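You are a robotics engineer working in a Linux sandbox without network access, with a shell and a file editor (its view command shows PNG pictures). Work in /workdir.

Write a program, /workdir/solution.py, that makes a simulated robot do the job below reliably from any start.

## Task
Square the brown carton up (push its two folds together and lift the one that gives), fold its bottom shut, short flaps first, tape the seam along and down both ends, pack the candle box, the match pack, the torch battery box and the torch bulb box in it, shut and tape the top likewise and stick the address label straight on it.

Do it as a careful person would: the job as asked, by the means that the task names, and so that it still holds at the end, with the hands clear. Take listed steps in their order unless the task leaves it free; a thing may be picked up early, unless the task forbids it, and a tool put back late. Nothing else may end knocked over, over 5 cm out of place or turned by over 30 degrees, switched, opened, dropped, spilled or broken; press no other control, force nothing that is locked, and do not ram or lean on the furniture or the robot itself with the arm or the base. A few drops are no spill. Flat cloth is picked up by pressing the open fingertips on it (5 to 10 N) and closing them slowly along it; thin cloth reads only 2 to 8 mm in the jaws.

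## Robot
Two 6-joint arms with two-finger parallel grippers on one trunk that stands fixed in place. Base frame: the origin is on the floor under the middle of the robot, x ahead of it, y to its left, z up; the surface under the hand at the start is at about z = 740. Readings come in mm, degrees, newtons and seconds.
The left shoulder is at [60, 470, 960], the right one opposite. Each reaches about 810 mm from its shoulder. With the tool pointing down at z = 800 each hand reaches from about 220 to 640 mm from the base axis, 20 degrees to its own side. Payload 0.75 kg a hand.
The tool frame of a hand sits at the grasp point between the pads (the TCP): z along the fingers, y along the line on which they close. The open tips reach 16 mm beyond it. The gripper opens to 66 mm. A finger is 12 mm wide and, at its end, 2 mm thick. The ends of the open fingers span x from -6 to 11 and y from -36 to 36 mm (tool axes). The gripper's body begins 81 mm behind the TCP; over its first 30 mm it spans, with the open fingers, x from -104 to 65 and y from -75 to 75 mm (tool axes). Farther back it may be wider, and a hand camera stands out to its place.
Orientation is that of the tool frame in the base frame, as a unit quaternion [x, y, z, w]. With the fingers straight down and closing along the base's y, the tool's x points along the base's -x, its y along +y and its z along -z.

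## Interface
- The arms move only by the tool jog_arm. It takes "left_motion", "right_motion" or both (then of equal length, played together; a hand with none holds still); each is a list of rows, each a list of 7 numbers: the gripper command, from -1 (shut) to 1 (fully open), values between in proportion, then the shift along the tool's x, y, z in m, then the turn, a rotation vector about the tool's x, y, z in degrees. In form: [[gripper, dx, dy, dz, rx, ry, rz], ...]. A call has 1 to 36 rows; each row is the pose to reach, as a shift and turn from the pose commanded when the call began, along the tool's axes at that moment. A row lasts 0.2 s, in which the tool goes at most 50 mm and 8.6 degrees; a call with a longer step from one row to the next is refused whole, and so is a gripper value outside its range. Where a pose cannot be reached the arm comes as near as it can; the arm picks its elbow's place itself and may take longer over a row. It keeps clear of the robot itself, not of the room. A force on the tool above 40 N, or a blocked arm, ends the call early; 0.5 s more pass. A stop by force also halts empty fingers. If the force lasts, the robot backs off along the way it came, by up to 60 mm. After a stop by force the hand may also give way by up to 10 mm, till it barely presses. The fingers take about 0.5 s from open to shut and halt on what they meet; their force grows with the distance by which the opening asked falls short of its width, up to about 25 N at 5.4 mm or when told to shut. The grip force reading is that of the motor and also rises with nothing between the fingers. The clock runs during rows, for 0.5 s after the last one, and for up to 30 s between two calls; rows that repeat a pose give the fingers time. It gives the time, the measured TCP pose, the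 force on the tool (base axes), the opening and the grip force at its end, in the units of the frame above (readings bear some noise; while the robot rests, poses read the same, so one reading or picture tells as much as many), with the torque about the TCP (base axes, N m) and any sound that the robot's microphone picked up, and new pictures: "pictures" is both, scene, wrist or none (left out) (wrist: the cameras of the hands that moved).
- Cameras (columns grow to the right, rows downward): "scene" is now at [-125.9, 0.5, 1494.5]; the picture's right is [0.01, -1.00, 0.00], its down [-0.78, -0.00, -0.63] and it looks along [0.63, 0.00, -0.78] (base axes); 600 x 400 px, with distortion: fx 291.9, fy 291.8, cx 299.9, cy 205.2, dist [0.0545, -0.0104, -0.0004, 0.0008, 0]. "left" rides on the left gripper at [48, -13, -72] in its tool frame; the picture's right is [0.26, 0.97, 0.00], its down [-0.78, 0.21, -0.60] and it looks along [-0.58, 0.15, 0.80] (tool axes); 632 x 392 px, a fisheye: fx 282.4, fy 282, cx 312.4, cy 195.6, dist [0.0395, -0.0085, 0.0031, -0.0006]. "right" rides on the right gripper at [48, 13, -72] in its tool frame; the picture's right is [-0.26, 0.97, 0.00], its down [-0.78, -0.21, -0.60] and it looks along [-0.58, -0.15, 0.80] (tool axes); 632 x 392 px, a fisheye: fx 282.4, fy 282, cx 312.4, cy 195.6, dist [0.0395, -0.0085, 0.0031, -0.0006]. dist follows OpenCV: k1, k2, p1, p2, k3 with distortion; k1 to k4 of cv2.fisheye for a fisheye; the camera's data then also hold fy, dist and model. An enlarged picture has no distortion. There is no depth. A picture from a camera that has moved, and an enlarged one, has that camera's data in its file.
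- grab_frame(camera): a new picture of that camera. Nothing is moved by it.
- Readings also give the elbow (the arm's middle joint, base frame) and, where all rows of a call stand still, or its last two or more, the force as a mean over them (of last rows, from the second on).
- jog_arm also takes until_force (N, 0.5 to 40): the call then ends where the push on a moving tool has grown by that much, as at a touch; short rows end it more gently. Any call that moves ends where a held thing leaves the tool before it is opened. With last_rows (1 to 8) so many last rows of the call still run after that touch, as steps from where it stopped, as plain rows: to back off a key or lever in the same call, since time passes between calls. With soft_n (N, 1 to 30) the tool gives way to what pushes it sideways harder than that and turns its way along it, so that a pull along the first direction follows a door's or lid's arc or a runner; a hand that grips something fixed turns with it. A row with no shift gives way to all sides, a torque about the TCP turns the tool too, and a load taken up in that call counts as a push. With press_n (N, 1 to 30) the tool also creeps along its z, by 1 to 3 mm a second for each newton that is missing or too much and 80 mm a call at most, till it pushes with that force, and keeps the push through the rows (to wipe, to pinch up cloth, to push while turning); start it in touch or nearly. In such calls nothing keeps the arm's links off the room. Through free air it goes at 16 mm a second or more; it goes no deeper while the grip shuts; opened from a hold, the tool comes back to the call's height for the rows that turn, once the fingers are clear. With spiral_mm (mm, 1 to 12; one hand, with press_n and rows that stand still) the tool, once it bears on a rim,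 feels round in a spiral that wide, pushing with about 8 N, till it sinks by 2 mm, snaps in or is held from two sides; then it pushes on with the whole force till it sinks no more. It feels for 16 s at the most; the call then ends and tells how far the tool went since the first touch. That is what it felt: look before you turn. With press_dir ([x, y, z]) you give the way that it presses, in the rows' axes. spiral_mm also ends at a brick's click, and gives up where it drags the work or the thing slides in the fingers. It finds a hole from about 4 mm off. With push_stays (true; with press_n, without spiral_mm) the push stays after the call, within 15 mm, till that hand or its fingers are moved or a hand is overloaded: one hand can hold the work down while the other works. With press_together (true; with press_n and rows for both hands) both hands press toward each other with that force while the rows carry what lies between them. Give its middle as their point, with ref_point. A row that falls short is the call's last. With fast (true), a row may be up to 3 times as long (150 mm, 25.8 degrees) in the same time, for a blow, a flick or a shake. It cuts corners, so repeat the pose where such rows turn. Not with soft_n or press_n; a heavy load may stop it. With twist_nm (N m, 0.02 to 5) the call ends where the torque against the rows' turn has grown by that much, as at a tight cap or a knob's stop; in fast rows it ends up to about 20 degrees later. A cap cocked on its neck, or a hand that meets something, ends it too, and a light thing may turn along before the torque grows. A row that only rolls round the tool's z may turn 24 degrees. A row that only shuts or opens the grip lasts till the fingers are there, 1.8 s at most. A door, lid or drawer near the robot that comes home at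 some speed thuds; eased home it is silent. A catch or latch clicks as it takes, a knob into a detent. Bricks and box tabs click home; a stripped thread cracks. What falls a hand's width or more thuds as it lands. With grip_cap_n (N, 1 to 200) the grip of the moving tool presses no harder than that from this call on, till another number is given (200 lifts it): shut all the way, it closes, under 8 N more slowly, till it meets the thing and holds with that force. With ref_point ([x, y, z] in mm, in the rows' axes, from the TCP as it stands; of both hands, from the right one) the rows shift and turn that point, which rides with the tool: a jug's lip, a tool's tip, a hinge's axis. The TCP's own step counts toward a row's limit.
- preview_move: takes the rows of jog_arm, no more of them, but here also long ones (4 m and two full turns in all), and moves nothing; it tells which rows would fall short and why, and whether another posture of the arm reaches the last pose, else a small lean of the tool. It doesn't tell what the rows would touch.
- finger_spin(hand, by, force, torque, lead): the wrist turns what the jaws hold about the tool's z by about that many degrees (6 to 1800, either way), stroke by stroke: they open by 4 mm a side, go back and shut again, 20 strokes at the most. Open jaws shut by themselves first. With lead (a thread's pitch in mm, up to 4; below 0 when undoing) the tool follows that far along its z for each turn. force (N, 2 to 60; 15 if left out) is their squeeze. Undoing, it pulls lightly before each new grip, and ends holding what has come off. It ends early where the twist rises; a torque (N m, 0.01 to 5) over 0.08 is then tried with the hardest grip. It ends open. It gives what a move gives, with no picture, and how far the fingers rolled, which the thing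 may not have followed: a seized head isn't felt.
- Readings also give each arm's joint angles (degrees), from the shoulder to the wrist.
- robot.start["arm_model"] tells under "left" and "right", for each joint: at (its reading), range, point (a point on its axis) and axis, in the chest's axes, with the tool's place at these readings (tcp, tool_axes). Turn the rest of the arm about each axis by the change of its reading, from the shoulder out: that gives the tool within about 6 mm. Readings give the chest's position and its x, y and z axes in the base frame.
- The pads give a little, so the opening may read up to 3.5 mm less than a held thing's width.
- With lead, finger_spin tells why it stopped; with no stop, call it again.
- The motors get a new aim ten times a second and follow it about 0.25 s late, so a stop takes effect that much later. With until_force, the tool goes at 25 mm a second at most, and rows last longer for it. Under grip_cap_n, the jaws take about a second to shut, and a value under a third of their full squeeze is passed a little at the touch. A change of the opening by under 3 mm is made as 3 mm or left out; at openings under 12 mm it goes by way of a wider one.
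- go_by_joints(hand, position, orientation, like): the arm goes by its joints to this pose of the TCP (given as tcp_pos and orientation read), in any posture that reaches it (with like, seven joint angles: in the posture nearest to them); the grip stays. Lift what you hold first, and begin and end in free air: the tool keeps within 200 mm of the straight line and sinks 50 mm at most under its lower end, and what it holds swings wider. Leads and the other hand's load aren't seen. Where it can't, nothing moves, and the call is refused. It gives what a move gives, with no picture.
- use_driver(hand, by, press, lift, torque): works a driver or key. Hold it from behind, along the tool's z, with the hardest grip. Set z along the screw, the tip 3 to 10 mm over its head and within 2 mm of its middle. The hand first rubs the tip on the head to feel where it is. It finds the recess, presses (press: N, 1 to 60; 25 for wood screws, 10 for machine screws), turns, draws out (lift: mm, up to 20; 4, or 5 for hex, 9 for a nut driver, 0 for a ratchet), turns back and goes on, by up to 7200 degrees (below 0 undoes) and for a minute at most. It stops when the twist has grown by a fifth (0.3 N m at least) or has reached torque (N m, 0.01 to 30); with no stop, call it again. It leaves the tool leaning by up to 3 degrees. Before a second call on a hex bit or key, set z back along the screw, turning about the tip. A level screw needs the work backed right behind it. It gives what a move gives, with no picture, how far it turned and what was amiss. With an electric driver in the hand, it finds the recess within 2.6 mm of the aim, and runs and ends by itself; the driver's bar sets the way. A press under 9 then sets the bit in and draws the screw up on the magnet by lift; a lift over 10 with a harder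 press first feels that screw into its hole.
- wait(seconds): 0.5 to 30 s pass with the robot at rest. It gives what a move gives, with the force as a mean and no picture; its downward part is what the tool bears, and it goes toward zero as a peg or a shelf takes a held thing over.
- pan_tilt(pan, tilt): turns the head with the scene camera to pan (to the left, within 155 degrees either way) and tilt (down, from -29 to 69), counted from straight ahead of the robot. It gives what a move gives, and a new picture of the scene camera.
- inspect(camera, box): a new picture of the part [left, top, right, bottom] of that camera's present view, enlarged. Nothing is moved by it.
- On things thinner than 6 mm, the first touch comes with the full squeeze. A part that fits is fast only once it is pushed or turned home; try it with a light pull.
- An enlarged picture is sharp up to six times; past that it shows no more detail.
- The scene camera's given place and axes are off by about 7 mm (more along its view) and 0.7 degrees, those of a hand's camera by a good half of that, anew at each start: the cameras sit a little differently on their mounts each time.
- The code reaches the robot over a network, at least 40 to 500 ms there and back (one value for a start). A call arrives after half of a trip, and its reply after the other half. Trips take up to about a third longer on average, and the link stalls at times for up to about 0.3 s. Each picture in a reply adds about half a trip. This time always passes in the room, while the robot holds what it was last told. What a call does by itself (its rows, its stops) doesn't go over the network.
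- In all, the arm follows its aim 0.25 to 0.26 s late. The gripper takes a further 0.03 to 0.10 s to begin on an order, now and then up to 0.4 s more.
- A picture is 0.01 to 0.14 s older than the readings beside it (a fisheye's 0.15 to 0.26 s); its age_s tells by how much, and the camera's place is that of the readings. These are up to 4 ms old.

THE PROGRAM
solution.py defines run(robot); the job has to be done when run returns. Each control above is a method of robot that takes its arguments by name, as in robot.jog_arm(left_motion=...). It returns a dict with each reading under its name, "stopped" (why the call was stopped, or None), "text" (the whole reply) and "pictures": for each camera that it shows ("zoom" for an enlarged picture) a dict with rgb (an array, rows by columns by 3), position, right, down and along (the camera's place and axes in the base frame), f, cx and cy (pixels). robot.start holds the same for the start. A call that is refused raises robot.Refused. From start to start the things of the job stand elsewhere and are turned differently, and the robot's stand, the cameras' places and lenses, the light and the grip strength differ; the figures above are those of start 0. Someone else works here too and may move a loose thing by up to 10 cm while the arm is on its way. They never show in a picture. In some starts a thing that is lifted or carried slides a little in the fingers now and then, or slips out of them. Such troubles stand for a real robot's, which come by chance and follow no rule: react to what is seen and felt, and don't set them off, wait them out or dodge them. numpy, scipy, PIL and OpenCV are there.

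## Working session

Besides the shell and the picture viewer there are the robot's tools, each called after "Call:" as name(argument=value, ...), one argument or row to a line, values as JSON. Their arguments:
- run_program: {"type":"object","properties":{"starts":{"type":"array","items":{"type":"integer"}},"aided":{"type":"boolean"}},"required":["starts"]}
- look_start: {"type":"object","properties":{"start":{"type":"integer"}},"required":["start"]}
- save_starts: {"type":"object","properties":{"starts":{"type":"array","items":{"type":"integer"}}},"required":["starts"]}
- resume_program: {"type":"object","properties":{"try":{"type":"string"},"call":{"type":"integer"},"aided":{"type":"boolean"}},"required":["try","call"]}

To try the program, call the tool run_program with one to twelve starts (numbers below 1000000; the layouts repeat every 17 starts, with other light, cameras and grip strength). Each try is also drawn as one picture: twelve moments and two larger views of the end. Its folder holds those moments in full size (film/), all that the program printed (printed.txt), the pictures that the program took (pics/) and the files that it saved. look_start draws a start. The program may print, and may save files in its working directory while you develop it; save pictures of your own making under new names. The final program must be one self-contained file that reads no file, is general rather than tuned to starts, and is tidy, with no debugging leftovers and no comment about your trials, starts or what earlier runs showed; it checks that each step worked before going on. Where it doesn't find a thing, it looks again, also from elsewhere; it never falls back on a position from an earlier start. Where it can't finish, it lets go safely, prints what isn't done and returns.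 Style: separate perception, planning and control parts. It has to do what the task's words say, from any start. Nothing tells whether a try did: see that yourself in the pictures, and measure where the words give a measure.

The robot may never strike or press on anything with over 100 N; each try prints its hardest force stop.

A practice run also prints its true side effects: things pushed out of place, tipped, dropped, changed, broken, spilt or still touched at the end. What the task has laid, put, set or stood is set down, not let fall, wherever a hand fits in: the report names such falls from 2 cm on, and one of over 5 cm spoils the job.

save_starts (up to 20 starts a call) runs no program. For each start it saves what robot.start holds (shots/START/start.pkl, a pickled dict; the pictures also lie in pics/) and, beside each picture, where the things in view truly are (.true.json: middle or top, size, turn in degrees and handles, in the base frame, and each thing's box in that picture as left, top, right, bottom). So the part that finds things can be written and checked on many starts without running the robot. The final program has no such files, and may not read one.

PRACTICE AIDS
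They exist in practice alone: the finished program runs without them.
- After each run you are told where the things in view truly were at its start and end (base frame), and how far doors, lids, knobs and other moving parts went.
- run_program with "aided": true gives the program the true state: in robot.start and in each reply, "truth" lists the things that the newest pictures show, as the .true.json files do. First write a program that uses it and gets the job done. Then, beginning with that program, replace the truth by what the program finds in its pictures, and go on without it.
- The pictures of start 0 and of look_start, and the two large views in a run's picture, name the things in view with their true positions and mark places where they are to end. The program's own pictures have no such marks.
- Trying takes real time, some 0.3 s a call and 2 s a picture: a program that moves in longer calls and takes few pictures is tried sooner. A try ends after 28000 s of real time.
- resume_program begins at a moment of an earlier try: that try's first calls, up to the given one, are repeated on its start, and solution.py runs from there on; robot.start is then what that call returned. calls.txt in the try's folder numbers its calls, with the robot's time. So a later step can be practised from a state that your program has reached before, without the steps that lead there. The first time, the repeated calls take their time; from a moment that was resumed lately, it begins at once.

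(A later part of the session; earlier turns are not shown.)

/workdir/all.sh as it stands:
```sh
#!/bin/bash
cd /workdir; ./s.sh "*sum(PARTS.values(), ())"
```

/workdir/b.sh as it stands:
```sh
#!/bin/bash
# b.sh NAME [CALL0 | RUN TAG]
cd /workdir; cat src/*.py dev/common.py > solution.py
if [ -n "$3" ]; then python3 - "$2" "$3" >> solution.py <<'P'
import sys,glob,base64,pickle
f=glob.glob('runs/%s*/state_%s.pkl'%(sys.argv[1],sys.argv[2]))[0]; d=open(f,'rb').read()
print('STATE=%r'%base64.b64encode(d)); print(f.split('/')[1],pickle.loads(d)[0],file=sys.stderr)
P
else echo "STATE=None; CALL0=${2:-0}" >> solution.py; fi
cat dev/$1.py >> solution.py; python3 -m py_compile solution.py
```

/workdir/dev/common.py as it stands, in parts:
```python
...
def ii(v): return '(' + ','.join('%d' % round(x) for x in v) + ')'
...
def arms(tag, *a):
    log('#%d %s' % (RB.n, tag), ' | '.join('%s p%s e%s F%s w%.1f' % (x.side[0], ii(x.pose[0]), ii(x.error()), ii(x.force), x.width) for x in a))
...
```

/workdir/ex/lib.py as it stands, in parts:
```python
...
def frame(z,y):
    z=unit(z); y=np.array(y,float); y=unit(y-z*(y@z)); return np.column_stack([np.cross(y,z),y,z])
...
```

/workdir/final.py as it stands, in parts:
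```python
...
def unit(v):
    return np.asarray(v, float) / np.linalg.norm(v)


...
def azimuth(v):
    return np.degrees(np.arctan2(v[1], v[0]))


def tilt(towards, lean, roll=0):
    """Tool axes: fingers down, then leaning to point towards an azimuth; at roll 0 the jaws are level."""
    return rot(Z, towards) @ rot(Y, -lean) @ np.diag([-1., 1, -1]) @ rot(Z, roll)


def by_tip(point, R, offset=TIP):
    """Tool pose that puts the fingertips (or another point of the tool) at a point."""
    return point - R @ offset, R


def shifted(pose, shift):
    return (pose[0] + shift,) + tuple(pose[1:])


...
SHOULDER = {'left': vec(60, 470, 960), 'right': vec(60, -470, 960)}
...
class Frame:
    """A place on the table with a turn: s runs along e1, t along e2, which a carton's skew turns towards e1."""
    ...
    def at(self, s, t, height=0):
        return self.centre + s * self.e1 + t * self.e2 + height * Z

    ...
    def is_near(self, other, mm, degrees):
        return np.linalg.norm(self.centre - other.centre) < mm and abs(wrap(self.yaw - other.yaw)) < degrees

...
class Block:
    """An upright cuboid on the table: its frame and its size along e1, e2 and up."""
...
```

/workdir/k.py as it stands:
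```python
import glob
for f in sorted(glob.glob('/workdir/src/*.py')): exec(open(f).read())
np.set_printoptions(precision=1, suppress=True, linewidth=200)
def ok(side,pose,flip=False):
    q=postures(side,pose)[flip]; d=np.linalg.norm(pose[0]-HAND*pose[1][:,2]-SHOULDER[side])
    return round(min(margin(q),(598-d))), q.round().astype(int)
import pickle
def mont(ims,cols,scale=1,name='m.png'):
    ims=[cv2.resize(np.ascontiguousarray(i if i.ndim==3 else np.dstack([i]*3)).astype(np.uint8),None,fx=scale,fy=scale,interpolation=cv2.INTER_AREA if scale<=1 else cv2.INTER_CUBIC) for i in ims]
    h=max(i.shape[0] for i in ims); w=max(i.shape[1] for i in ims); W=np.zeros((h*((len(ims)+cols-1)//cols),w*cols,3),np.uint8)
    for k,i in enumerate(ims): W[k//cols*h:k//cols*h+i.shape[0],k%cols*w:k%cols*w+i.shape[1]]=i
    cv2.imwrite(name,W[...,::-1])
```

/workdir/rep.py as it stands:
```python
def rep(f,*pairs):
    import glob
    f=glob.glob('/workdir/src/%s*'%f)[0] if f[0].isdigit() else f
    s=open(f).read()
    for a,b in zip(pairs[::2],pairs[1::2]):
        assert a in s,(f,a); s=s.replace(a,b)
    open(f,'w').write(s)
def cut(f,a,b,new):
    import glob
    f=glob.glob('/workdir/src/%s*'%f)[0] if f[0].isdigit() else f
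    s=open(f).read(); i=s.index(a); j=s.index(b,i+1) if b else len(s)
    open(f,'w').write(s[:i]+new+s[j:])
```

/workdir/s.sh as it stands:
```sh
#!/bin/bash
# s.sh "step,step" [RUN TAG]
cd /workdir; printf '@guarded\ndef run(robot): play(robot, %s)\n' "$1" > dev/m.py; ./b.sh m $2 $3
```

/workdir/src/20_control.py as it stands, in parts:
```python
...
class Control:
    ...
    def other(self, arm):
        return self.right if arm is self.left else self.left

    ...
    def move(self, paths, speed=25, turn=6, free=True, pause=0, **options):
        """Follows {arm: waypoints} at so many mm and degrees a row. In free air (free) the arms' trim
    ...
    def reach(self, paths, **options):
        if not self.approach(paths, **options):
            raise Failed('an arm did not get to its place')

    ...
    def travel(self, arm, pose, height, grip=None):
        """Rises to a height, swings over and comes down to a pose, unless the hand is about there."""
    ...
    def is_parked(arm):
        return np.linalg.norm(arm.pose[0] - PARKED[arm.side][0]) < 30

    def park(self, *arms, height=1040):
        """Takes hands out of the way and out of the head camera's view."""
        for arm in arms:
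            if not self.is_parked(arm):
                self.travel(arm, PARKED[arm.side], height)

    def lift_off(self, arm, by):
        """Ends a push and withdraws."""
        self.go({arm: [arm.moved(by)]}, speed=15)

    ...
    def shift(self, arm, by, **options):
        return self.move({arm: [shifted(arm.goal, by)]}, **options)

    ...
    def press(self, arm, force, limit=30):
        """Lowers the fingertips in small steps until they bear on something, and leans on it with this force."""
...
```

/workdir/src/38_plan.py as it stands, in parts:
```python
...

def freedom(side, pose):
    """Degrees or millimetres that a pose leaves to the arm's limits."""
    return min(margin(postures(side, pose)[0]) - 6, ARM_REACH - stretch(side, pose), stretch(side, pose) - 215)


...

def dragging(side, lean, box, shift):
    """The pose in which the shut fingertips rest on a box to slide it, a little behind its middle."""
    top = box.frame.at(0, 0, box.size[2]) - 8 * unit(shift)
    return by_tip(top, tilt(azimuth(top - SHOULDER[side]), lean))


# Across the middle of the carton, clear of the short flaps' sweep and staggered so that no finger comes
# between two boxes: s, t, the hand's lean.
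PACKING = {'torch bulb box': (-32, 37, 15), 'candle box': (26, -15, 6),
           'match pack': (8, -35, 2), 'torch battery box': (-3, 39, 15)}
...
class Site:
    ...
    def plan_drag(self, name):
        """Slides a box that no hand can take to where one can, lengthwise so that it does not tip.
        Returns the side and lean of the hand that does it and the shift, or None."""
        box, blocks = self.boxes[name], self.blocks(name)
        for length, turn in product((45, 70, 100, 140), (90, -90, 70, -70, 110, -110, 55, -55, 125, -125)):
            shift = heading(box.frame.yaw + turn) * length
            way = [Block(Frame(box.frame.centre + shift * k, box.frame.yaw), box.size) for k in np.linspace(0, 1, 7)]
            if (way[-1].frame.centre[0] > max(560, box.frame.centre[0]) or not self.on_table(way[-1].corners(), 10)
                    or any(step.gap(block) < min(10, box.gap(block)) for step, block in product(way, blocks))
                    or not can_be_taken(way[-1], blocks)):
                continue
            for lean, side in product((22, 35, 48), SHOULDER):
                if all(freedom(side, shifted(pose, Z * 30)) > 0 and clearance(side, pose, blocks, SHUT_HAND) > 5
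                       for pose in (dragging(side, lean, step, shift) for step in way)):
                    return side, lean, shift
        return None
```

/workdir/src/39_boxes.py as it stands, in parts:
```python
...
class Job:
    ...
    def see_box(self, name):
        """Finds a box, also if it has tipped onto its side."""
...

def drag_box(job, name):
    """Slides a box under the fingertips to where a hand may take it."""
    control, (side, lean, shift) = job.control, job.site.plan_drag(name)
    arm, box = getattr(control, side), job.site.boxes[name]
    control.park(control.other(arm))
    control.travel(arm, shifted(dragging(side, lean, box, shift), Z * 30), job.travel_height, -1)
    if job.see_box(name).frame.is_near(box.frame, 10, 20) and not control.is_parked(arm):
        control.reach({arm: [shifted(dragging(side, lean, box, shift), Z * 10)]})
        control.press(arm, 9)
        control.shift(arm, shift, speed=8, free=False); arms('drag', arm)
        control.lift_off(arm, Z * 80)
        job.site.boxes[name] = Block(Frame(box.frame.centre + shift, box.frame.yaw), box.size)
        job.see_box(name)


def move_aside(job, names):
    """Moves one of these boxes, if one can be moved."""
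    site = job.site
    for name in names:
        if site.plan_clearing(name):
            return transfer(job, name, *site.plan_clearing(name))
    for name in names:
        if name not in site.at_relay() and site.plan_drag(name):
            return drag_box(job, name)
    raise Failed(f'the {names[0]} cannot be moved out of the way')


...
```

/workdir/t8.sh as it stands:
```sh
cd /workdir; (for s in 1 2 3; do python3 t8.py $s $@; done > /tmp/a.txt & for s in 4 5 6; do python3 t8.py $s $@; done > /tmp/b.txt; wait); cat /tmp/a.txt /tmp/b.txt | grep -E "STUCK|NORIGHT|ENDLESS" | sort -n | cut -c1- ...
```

Call:
resume_program(
  try="108_start45",
  call=92,
  aided=true,
)

```text
start 45: the program ran to its end; ended at 260 s after 58 calls; force stops 0; side effects: none; picture: runs/114_start45/film.png
truly, at the start (base frame, mm): brown carton middle [311.0, -217.0, 742.0], turned -70.0 degrees; candle box middle [426.0, 0.0, 758.0], turned -2.0 degrees; brown carton inside top [269.0, -232.0, 823.0], turned -70.0 degrees; match pack middle [312.0, 136.0, 755.0], turned 105.0 degrees; torch battery box middle [340.0, 227.0, 755.0], turned 75.0 degrees; torch bulb box middle [577.0, -56.0, 757.0], turned 115.0 degrees; address label middle [440.0, 162.0, 815.0], turned -94.0 degrees; brown carton left wall middle [300.0, -184.0, 748.0], turned to 2.0 degrees (shut 90.0, open 0.0); brown carton left top flap middle [382.0, -154.0, 748.0], turned to 0.0 degrees (shut 90.0, open 0.0); brown carton left bottom flap middle [217.0, -213.0, 748.0], turned to 0.0 degrees (shut 90.0, open 0.0); brown carton front top flap middle [397.0, -186.0, 742.0], turned to 0.0 degrees (shut 90.0, open 0.0); brown carton front bottom flap middle [225.0, -247.0, 742.0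], turned to 0.0 degrees (shut 90.0, open 0.0); label feeder middle [466.0, 160.0, 777.0], turned -94.0 degrees; brown carton back wall middle [365.0, -367.0, 751.0], turned to 178.0 degrees (shut 90.0, open 0.0); brown carton back top flap middle [451.0, -337.0, 751.0], turned to 0.0 degrees (shut 90.0, open 0.0); brown carton back bottom flap middle [279.0, -398.0, 751.0], turned to 0.0 degrees (shut 90.0, open 0.0)
truly, at the end (base frame, mm): brown carton middle [311.0, -217.0, 742.0], turned -70.0 degrees; candle box middle [430.0, 321.0, 758.0], turned 68.0 degrees; brown carton inside top [269.0, -232.0, 823.0], turned -70.0 degrees; match pack middle [283.0, 319.0, 755.0], turned -94.0 degrees; torch battery box middle [340.0, 227.0, 755.0], turned 75.0 degrees; torch bulb box middle [641.0, 12.0, 757.0], turned 116.0 degrees; address label middle [440.0, 162.0, 815.0], turned -94.0 degrees; red tape gun middle [462.0, -585.0, 769.0], turned 13.0 degrees; brown carton back bottom flap middle [279.0, -398.0, 751.0], turned to 0.0 degrees (shut 90.0, open 0.0); brown carton back wall middle [365.0, -367.0, 751.0], turned to 178.0 degrees (shut 90.0, open 0.0); brown carton back top flap middle [451.0, -337.0, 751.0], turned to 0.0 degrees (shut 90.0, open 0.0); label feeder middle [466.0, 160.0, 777.0], turned -94.0 degrees; brown carton front bottom flap middle [225.0, -247.0, 742.0], turned to 0.0 degrees (shut 90.0, open 0.0); brown carton left bottom flap middle [217.0, -213.0, 748.0], turned to 0.0 degrees (shut 90.0, open 0.0); brown carton left wall middle [300.0, -184.0, 748.0], turned to 2.0 degrees (shut 90.0, open 0.0); brown carton front top flap middle [397.0, -186.0, 742.0], turned to 0.0 degrees (shut 90.0, open 0.0)
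truly, parts that move: brown carton left wall turns from 90 (shut) to 0 (open) degrees: 2 at the start, 2 to 2 on the way, 2 at the end; brown carton left top flap turns from 90 (shut) to 0 (open) degrees: 0 at the start, 0 to 0 on the way, 0 at the end; brown carton left bottom flap turns from 90 (shut) to 0 (open) degrees: 0 at the start, 0 to 0 on the way, 0 at the end; brown carton front top flap turns from 90 (shut) to 0 (open) degrees: 0 at the start, 0 to 0 on the way, 0 at the end; brown carton front bottom flap turns from 90 (shut) to 0 (open) degrees: 0 at the start, 0 to 0 on the way, 0 at the end; brown carton back wall turns from 90 (shut) to 0 (open) degrees: 178 at the start, 178 to 178 on the way, 178 at the end; brown carton back top flap turns from 90 (shut) to 0 (open) degrees: 0 at the start, 0 to 0 on the way, 0 at the end; brown carton back bottom flap turns from 90 (shut) to 0 (open) degrees: 0 at the start, 0 to 0 on the way, 0 at the end
```

```bash
cd /workdir && cat runs/114_start45/log.txt | cut -c1-220
```

```text
  settle right (-8,-1,-6,8,8,-9)
calibration 30 0.53 1.6 [-0.1  0.4  0.3 -1.2  7.7  8.6] [-1.   0.1  0.5  2.7  1.5  1.2] [-0.7 -0.1  0.3  2.   1.8 -0.5]
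   #134 see tape gun (452,-579,12) q0.69 0.04 | (462,-585,769) 13.0 t0
   #137 see address label (430,161,-94) q0.96 0.00 | (440,162,815) -94.0 t0
gun (452,-579,740) 12.315976513263195
   #141 see candle box (420,319,-112) q1.00 0.01 | (430,321,758) 68.0 t0
   #144 see torch bulb box (629,12,-65) q0.99 0.05 | (641,12,757) 116.0 t0
   #147 see match pack (274,317,-94) q1.00 0.02 | (283,319,755) -94.0 t0
   #150 see torch battery box (331,225,-104) q1.00 0.02 | (340,227,755) 75.0 t0
== surveyed @150
left 48 [-31.8 -31.8   0. ]
VARIANT left 35 0 9 -18.035008547621146
VARIANT left 35 0 15 -18.035008547621146
VARIANT left 35 180 9 -15.795789671826697
VARIANT left 35 90 9 -16.01270314883743
VARIANT right 45 0 9 -13.262047241164908
VARIANT right 45 90 9 -11.784451978951381
```

```bash
cd /workdir && sed -i "s/(('left', 35, 0, 9).*:$/(('left', 48, 0, 9), ('left', 48, 180, 9), ('left', 48, 90, 9), ('left', 48, 0, 16), ('left', 48, 0, 4), ('left', 48, -45, 9)):/" dev/g1.py && ./b.sh g1 114 surveyed
```

```text
114_start45 150
```

Call:
resume_program(
  try="114_start45",
  call=150,
  aided=true,
)

```text
start 45: the program ran to its end; ended at 362 s after 86 calls; force stops 0; side effects: none; picture: runs/115_start45/film.png
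truly, at the start (base frame, mm): brown carton middle [311.0, -217.0, 742.0], turned -70.0 degrees; candle box middle [426.0, 0.0, 758.0], turned -2.0 degrees; brown carton inside top [269.0, -232.0, 823.0], turned -70.0 degrees; match pack middle [312.0, 136.0, 755.0], turned 105.0 degrees; torch battery box middle [340.0, 227.0, 755.0], turned 75.0 degrees; torch bulb box middle [577.0, -56.0, 757.0], turned 115.0 degrees; address label middle [440.0, 162.0, 815.0], turned -94.0 degrees; brown carton left wall middle [300.0, -184.0, 748.0], turned to 2.0 degrees (shut 90.0, open 0.0); brown carton left top flap middle [382.0, -154.0, 748.0], turned to 0.0 degrees (shut 90.0, open 0.0); brown carton left bottom flap middle [217.0, -213.0, 748.0], turned to 0.0 degrees (shut 90.0, open 0.0); brown carton front top flap middle [397.0, -186.0, 742.0], turned to 0.0 degrees (shut 90.0, open 0.0); brown carton front bottom flap middle [225.0, -247.0, 742.0], turned to 0.0 degrees (shut 90.0, open 0.0); label feeder middle [466.0, 160.0, 777.0], turned -94.0 degrees; brown carton back wall middle [365.0, -367.0, 751.0], turned to 178.0 degrees (shut 90.0, open 0.0); brown carton back top flap middle [451.0, -337.0, 751.0], turned to 0.0 degrees (shut 90.0, open 0.0); brown carton back bottom flap middle [279.0, -398.0, 751.0], turned to 0.0 degrees (shut 90.0, open 0.0)
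truly, at the end (base frame, mm): brown carton middle [311.0, -217.0, 742.0], turned -70.0 degrees; candle box middle [430.0, 321.0, 758.0], turned 68.0 degrees; brown carton inside top [269.0, -232.0, 823.0], turned -70.0 degrees; match pack middle [283.0, 319.0, 755.0], turned -94.0 degrees; torch battery box middle [340.0, 227.0, 755.0], turned 75.0 degrees; torch bulb box middle [640.0, 11.0, 757.0], turned 116.0 degrees; address label middle [440.0, 162.0, 815.0], turned -94.0 degrees; label feeder middle [466.0, 160.0, 777.0], turned -94.0 degrees; brown carton left top flap middle [382.0, -154.0, 748.0], turned to 0.0 degrees (shut 90.0, open 0.0); red tape gun middle [462.0, -585.0, 769.0], turned 13.0 degrees; brown carton front top flap middle [397.0, -186.0, 742.0], turned to 0.0 degrees (shut 90.0, open 0.0); brown carton back bottom flap middle [279.0, -398.0, 751.0], turned to 0.0 degrees (shut 90.0, open 0.0); brown carton back wall middle [365.0, -367.0, 751.0], turned to 178.0 degrees (shut 90.0, open 0.0); brown carton back top flap middle [451.0, -337.0, 751.0], turned to 0.0 degrees (shut 90.0, open 0.0); carton leaflet middle [781.0, -317.0, 873.0], turned -98.0 degrees; brown carton left wall middle [300.0, -184.0, 748.0], turned to 2.0 degrees (shut 90.0, open 0.0)
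truly, parts that move: brown carton left wall turns from 90 (shut) to 0 (open) degrees: 2 at the start, 2 to 2 on the way, 2 at the end; brown carton left top flap turns from 90 (shut) to 0 (open) degrees: 0 at the start, 0 to 0 on the way, 0 at the end; brown carton left bottom flap turns from 90 (shut) to 0 (open) degrees: 0 at the start, 0 to 0 on the way, 0 at the end; brown carton front top flap turns from 90 (shut) to 0 (open) degrees: 0 at the start, 0 to 0 on the way, 0 at the end; brown carton front bottom flap turns from 90 (shut) to 0 (open) degrees: 0 at the start, 0 to 0 on the way, 0 at the end; brown carton back wall turns from 90 (shut) to 0 (open) degrees: 178 at the start, 178 to 178 on the way, 178 at the end; brown carton back top flap turns from 90 (shut) to 0 (open) degrees: 0 at the start, 0 to 0 on the way, 0 at the end; brown carton back bottom flap turns from 90 (shut) to 0 (open) degrees: 0 at the start, 0 to 0 on the way, 0 at the end
```

```bash
cd /workdir; cat runs/115_start45/log.txt | cut -c1-150; ls runs/115_start45/*.jpg; cat pv.py
```

```text
== surveyed @150
left 48 [-31.8 -31.8   0. ]
VARIANT left 48 0 9 -0.40084555933660226
      press 8 6.2 (636,15,773) (1,-3,7) (-3,3,6)
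#163 lean 9 l p(628,22,785) e(0,1,-1) F(-4,3,10) w0.0
#164 drag l p(603,1,785) e(-4,1,0) F(11,-10,2) w0.0
   #166 see torch bulb box (630,12,-65) q0.98 0.04 | (641,11,757) 116.0 t0
VARIANT left 48 180 9 -11.0
VARIANT left 48 90 9 -0.297393289906978
  settle left (-1,6,-12,6,0,-3)
      press 12 7.0 (639,16,768) (3,-2,10) (-8,9,8)
#183 lean 9 l p(628,21,778) e(0,0,0) F(12,-10,7) w0.0
#184 drag l p(610,7,780) e(3,7,1) F(9,-7,2) w0.0
   #186 see torch bulb box (630,11,-65) q0.98 0.04 | (640,11,757) 116.0 t0
VARIANT left 48 0 16 -0.5741022685166399
  settle left (1,-8,12,-5,-10,3)
      press 9 6.9 (636,13,773) (1,-3,9) (-4,4,7)
#200 lean 16 l p(627,20,784) e(-1,0,-1) F(0,0,14) w0.0
#201 drag l p(603,-1,785) e(-4,1,0) F(5,-6,8) w0.0
   #203 see torch bulb box (629,11,-65) q0.97 0.05 | (640,11,757) 116.0 t0
VARIANT left 48 0 4 -0.5045609067375949
      press 9 6.8 (638,12,773) (3,-4,9) (-10,7,6)
#216 lean 4 l p(631,18,785) e(1,-1,0) F(-11,10,7) w0.0
#217 drag l p(607,-5,786) e(-2,-2,0) F(14,-13,-3) w0.0
   #219 see torch bulb box (629,11,-65) q0.97 0.05 | (640,11,757) 116.0 t0
VARIANT left 48 -45 9 -0.4332742416477231
      press 9 6.2 (638,15,772) (3,-2,8) (-11,10,7)
#233 lean 9 l p(630,23,784) e(-1,-1,0) F(-8,6,10) w0.0
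#234 drag l p(609,5,784) e(0,3,0) F(13,-11,1) w0.0
   #236 see torch bulb box (629,11,-65) q0.98 0.07 | (640,11,757) 116.0 t0
runs/115_start45/s0166.jpg
runs/115_start45/s0186.jpg
runs/115_start45/s0203.jpg
runs/115_start45/s0219.jpg
runs/115_start45/s0236.jpg
exec(open('k.py').read())
import os,sys
ims=[]
for a in sys.argv[3:]:
    r,rng=a.split(':'); fs=sorted(glob.glob('runs/%s/pics/*zoom.png'%r.replace('_','_start')),key=lambda f:int(os.path.basename(f).split('_')[0]))
    for part in rng.split(','):
        lo,hi=(part.split('..')*2)[:2]
        for k in range(int(lo),int(hi)+1):
            im=cv2.resize(cv2.imread(fs[k]),(600,400))[...,::-1].copy(); im=np.uint8(np.clip(im*(180/np.percentile(im,97)),0,255))
            cv2.putText(im,'%s:%d #%s'%(r[4:],k%len(fs),os.path.basename(fs[k]).split('_')[0]),(5,36),0,1.2,(255,255,255),3); ims.append(im)
mont(ims,int(sys.argv[1]),float(sys.argv[2]))
```

```bash
cd /workdir && cat > /tmp/e.py <<'EOF'
from rep import *
cut('38', "def dragging(", "# Across the middle", '''def dragging(side, lean, box, shift):
    """The pose in which the shut fingers slide a box. Steep ones rest on its top; others would slip, and get behind it."""
    point = box.frame.at(0, 0, box.size[2]) - 8 * unit(shift)
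    if lean > STEEP:
        point -= (box.size[1] / 2 + 12) * unit(shift) + 14 * Z
    return by_tip(point, tilt(azimuth(point - SHOULDER[side]), lean))


''')
rep('38', "product((22, 35, 48), SHOULDER)", "product((STEEP, 35, 44, 52), SHOULDER)",
    "\n\ndef freedom(side, pose):", "STEEP = 22      # up to this lean the fingertips' pads grip what they rest on\n\n\ndef freedom(side, pose):")
cut('39', "def drag_box(", "def move_aside(", '''def drag_box(job, name):
    """Slides a box with the fingertips to where a hand may take it."""
    control, (side, lean, shift) = job.control, job.site.plan_drag(name)
    arm, box = getattr(control, side), job.site.boxes[name]
    pose = dragging(side, lean, box, shift)
    control.park(control.other(arm))
    control.travel(arm, shifted(pose, Z * 40), job.travel_height, -1)
    if job.see_box(name).frame.is_near(box.frame, 10, 20) and not control.is_parked(arm):
        control.reach({arm: [shifted(pose, Z * (10 if lean == STEEP else 25))]})
        if lean == STEEP:
            control.press(arm, 9)
            control.shift(arm, shift, speed=8, free=False); arms('drag', arm)
        else:
            control.move({arm: [pose, shifted(pose, shift + 15 * unit(shift))]}, speed=8, free=False); arms('push %d %s' % (lean, ii(shift)), arm)
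        control.lift_off(arm, Z * 80 - 5 * unit(shift))
        job.site.boxes[name] = Block(Frame(box.frame.centre + shift, box.frame.yaw), box.size)
        job.see_box(name)


''')
EOF
PYTHONPATH=. python3 /tmp/e.py; sed -n 1,14p src/38_plan.py; ./s.sh "clear_work_place" 114 surveyed; (M=1 timeout 500 ./t8.sh; grep -h -o "DRAG [a-z]* [lr][0-9]*" /tmp/a.txt /tmp/b.txt | awk '{print $3}' | sort | uniq -c; cat /tmp/a.txt /tmp/b.txt | wc -l)
```

```text
# ------------------------------------------------------------------ planning

FINGERS = [(x, y * (35 + (16 - z) / 4), z) for x in (-8, 12) for y in (-1, 1) for z in (16, -4, -30, -55)]
PALM = [*product((-22, 22), (-75, -38, 0, 38, 75), (-81, -111)), *product((-104, -65), (-24, 24), (-81, -135)),
        *product((40, 65), (-30, 30), (-62, -111)), *product((-35, 35), (-35, 35), (-150, -200))]
OPEN_HAND, SHUT_HAND = np.array(FINGERS + PALM, float), np.array(PALM + [(0, -40, -50), (0, 40, -50)], float)
STEEP = 22      # up to this lean the fingertips' pads grip what they rest on


def freedom(side, pose):
    """Degrees or millimetres that a pose leaves to the arm's limits."""
    return min(margin(postures(side, pose)[0]) - 6, ARM_REACH - stretch(side, pose), stretch(side, pose) - 215)

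1 e244 n4 MOVED bulb[615.   7.] matc:l12/0/0>300,380 cand:l12/0/0>440,380 STUCK [('bulb', array([615.,   7.]), 169)] | STUCK [('bulb', array([615.,   7.]), 169)] cand matc batt 4s
14 e288 n4 MOVED bulb[ 732. -146.] matc:l12/0/0>340,300 cand:r12/0/0>320,65 cand:l12/0/0>480,300 STUCK [('bulb', array([ 732., -146.]), 76)] | STUCK [('bulb', array([ 732., -146.]), 76)] cand matc batt 3s
      6 l22
      1 r22
102114_start45 150
```

Call:
resume_program(
  try="114_start45",
  call=150,
  aided=true,
)

```text
start 45: the program ran to its end; ended at 335 s after 33 calls; force stops 0; side effects: none; picture: runs/116_start45/film.png
truly, at the start (base frame, mm): brown carton middle [311.0, -217.0, 742.0], turned -70.0 degrees; candle box middle [426.0, 0.0, 758.0], turned -2.0 degrees; brown carton inside top [269.0, -232.0, 823.0], turned -70.0 degrees; match pack middle [312.0, 136.0, 755.0], turned 105.0 degrees; torch battery box middle [340.0, 227.0, 755.0], turned 75.0 degrees; torch bulb box middle [577.0, -56.0, 757.0], turned 115.0 degrees; address label middle [440.0, 162.0, 815.0], turned -94.0 degrees; brown carton left wall middle [300.0, -184.0, 748.0], turned to 2.0 degrees (shut 90.0, open 0.0); brown carton left top flap middle [382.0, -154.0, 748.0], turned to 0.0 degrees (shut 90.0, open 0.0); brown carton left bottom flap middle [217.0, -213.0, 748.0], turned to 0.0 degrees (shut 90.0, open 0.0); brown carton front top flap middle [397.0, -186.0, 742.0], turned to 0.0 degrees (shut 90.0, open 0.0); brown carton front bottom flap middle [225.0, -247.0, 742.0], turned to 0.0 degrees (shut 90.0, open 0.0); label feeder middle [466.0, 160.0, 777.0], turned -94.0 degrees; brown carton back wall middle [365.0, -367.0, 751.0], turned to 178.0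 degrees (shut 90.0, open 0.0); brown carton back top flap middle [451.0, -337.0, 751.0], turned to 0.0 degrees (shut 90.0, open 0.0); brown carton back bottom flap middle [279.0, -398.0, 751.0], turned to 0.0 degrees (shut 90.0, open 0.0)
truly, at the end (base frame, mm): brown carton middle [311.0, -217.0, 742.0], turned -70.0 degrees; candle box middle [430.0, 321.0, 758.0], turned 68.0 degrees; brown carton inside top [269.0, -232.0, 823.0], turned -70.0 degrees; match pack middle [283.0, 319.0, 755.0], turned -94.0 degrees; torch battery box middle [340.0, 227.0, 755.0], turned 75.0 degrees; torch bulb box middle [287.0, 116.0, 757.0], turned 153.0 degrees; address label middle [440.0, 162.0, 815.0], turned -94.0 degrees; red tape gun middle [462.0, -585.0, 769.0], turned 13.0 degrees; brown carton back bottom flap middle [279.0, -398.0, 751.0], turned to 0.0 degrees (shut 90.0, open 0.0); brown carton back wall middle [365.0, -367.0, 751.0], turned to 178.0 degrees (shut 90.0, open 0.0); brown carton back top flap middle [451.0, -337.0, 751.0], turned to 0.0 degrees (shut 90.0, open 0.0); label feeder middle [466.0, 160.0, 777.0], turned -94.0 degrees; brown carton front bottom flap middle [225.0, -247.0, 742.0], turned to 0.0 degrees (shut 90.0, open 0.0); brown carton left bottom flap middle [217.0, -213.0, 748.0], turned to 0.0 degrees (shut 90.0, open 0.0); brown carton left wall middle [300.0, -184.0, 748.0], turned to 2.0 degrees (shut 90.0, open 0.0)
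truly, parts that move: brown carton left wall turns from 90 (shut) to 0 (open) degrees: 2 at the start, 2 to 2 on the way, 2 at the end; brown carton left top flap turns from 90 (shut) to 0 (open) degrees: 0 at the start, 0 to 0 on the way, 0 at the end; brown carton left bottom flap turns from 90 (shut) to 0 (open) degrees: 0 at the start, 0 to 0 on the way, 0 at the end; brown carton front top flap turns from 90 (shut) to 0 (open) degrees: 0 at the start, 0 to 0 on the way, 0 at the end; brown carton front bottom flap turns from 90 (shut) to 0 (open) degrees: 0 at the start, 0 to 0 on the way, 0 at the end; brown carton back wall turns from 90 (shut) to 0 (open) degrees: 178 at the start, 178 to 178 on the way, 178 at the end; brown carton back top flap turns from 90 (shut) to 0 (open) degrees: 0 at the start, 0 to 0 on the way, 0 at the end; brown carton back bottom flap turns from 90 (shut) to 0 (open) degrees: 0 at the start, 0 to 0 on the way, 0 at the end
```

```bash
cd /workdir && cat runs/116_start45/log.txt | cut -c1-150
```

```text
  settle left (-2,6,-7,5,1,-1)
   #153 see torch bulb box (630,12,-65) q0.97 0.06 | (641,12,757) 116.0 t0
#155 push 52 (-32,-32,0) l p(614,13,769) e(-2,-2,-3) F(8,-11,-9) w0.0
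   #157 see torch bulb box (616,-20,-70) q0.99 0.06 | (626,-21,757) 111.0 t0
   #159 see torch bulb box (615,-21,-70) q1.00 0.05 | (626,-21,757) 111.0 t0
#161 push 52 (-26,-37,0) l p(605,-19,771) e(1,-1,-1) F(-9,12,6) w0.0
   #163 see torch bulb box (619,-47,-75) q0.97 0.06 | (629,-48,757) 106.0 t0
   #166 see torch bulb box (619,-47,-74) q0.98 0.06 | (629,-48,757) 106.0 t0
#173 took torch bulb box r p(611,-48,766) e(-1,2,2) F(-12,-12,5) w40.0
#180 set r p(279,107,767) e(1,2,2) F(-2,-8,4) w39.7
== clear_work_place @183
ALL DONE
```

```bash
cd /workdir && ./all.sh
```

```text
(no output)
```

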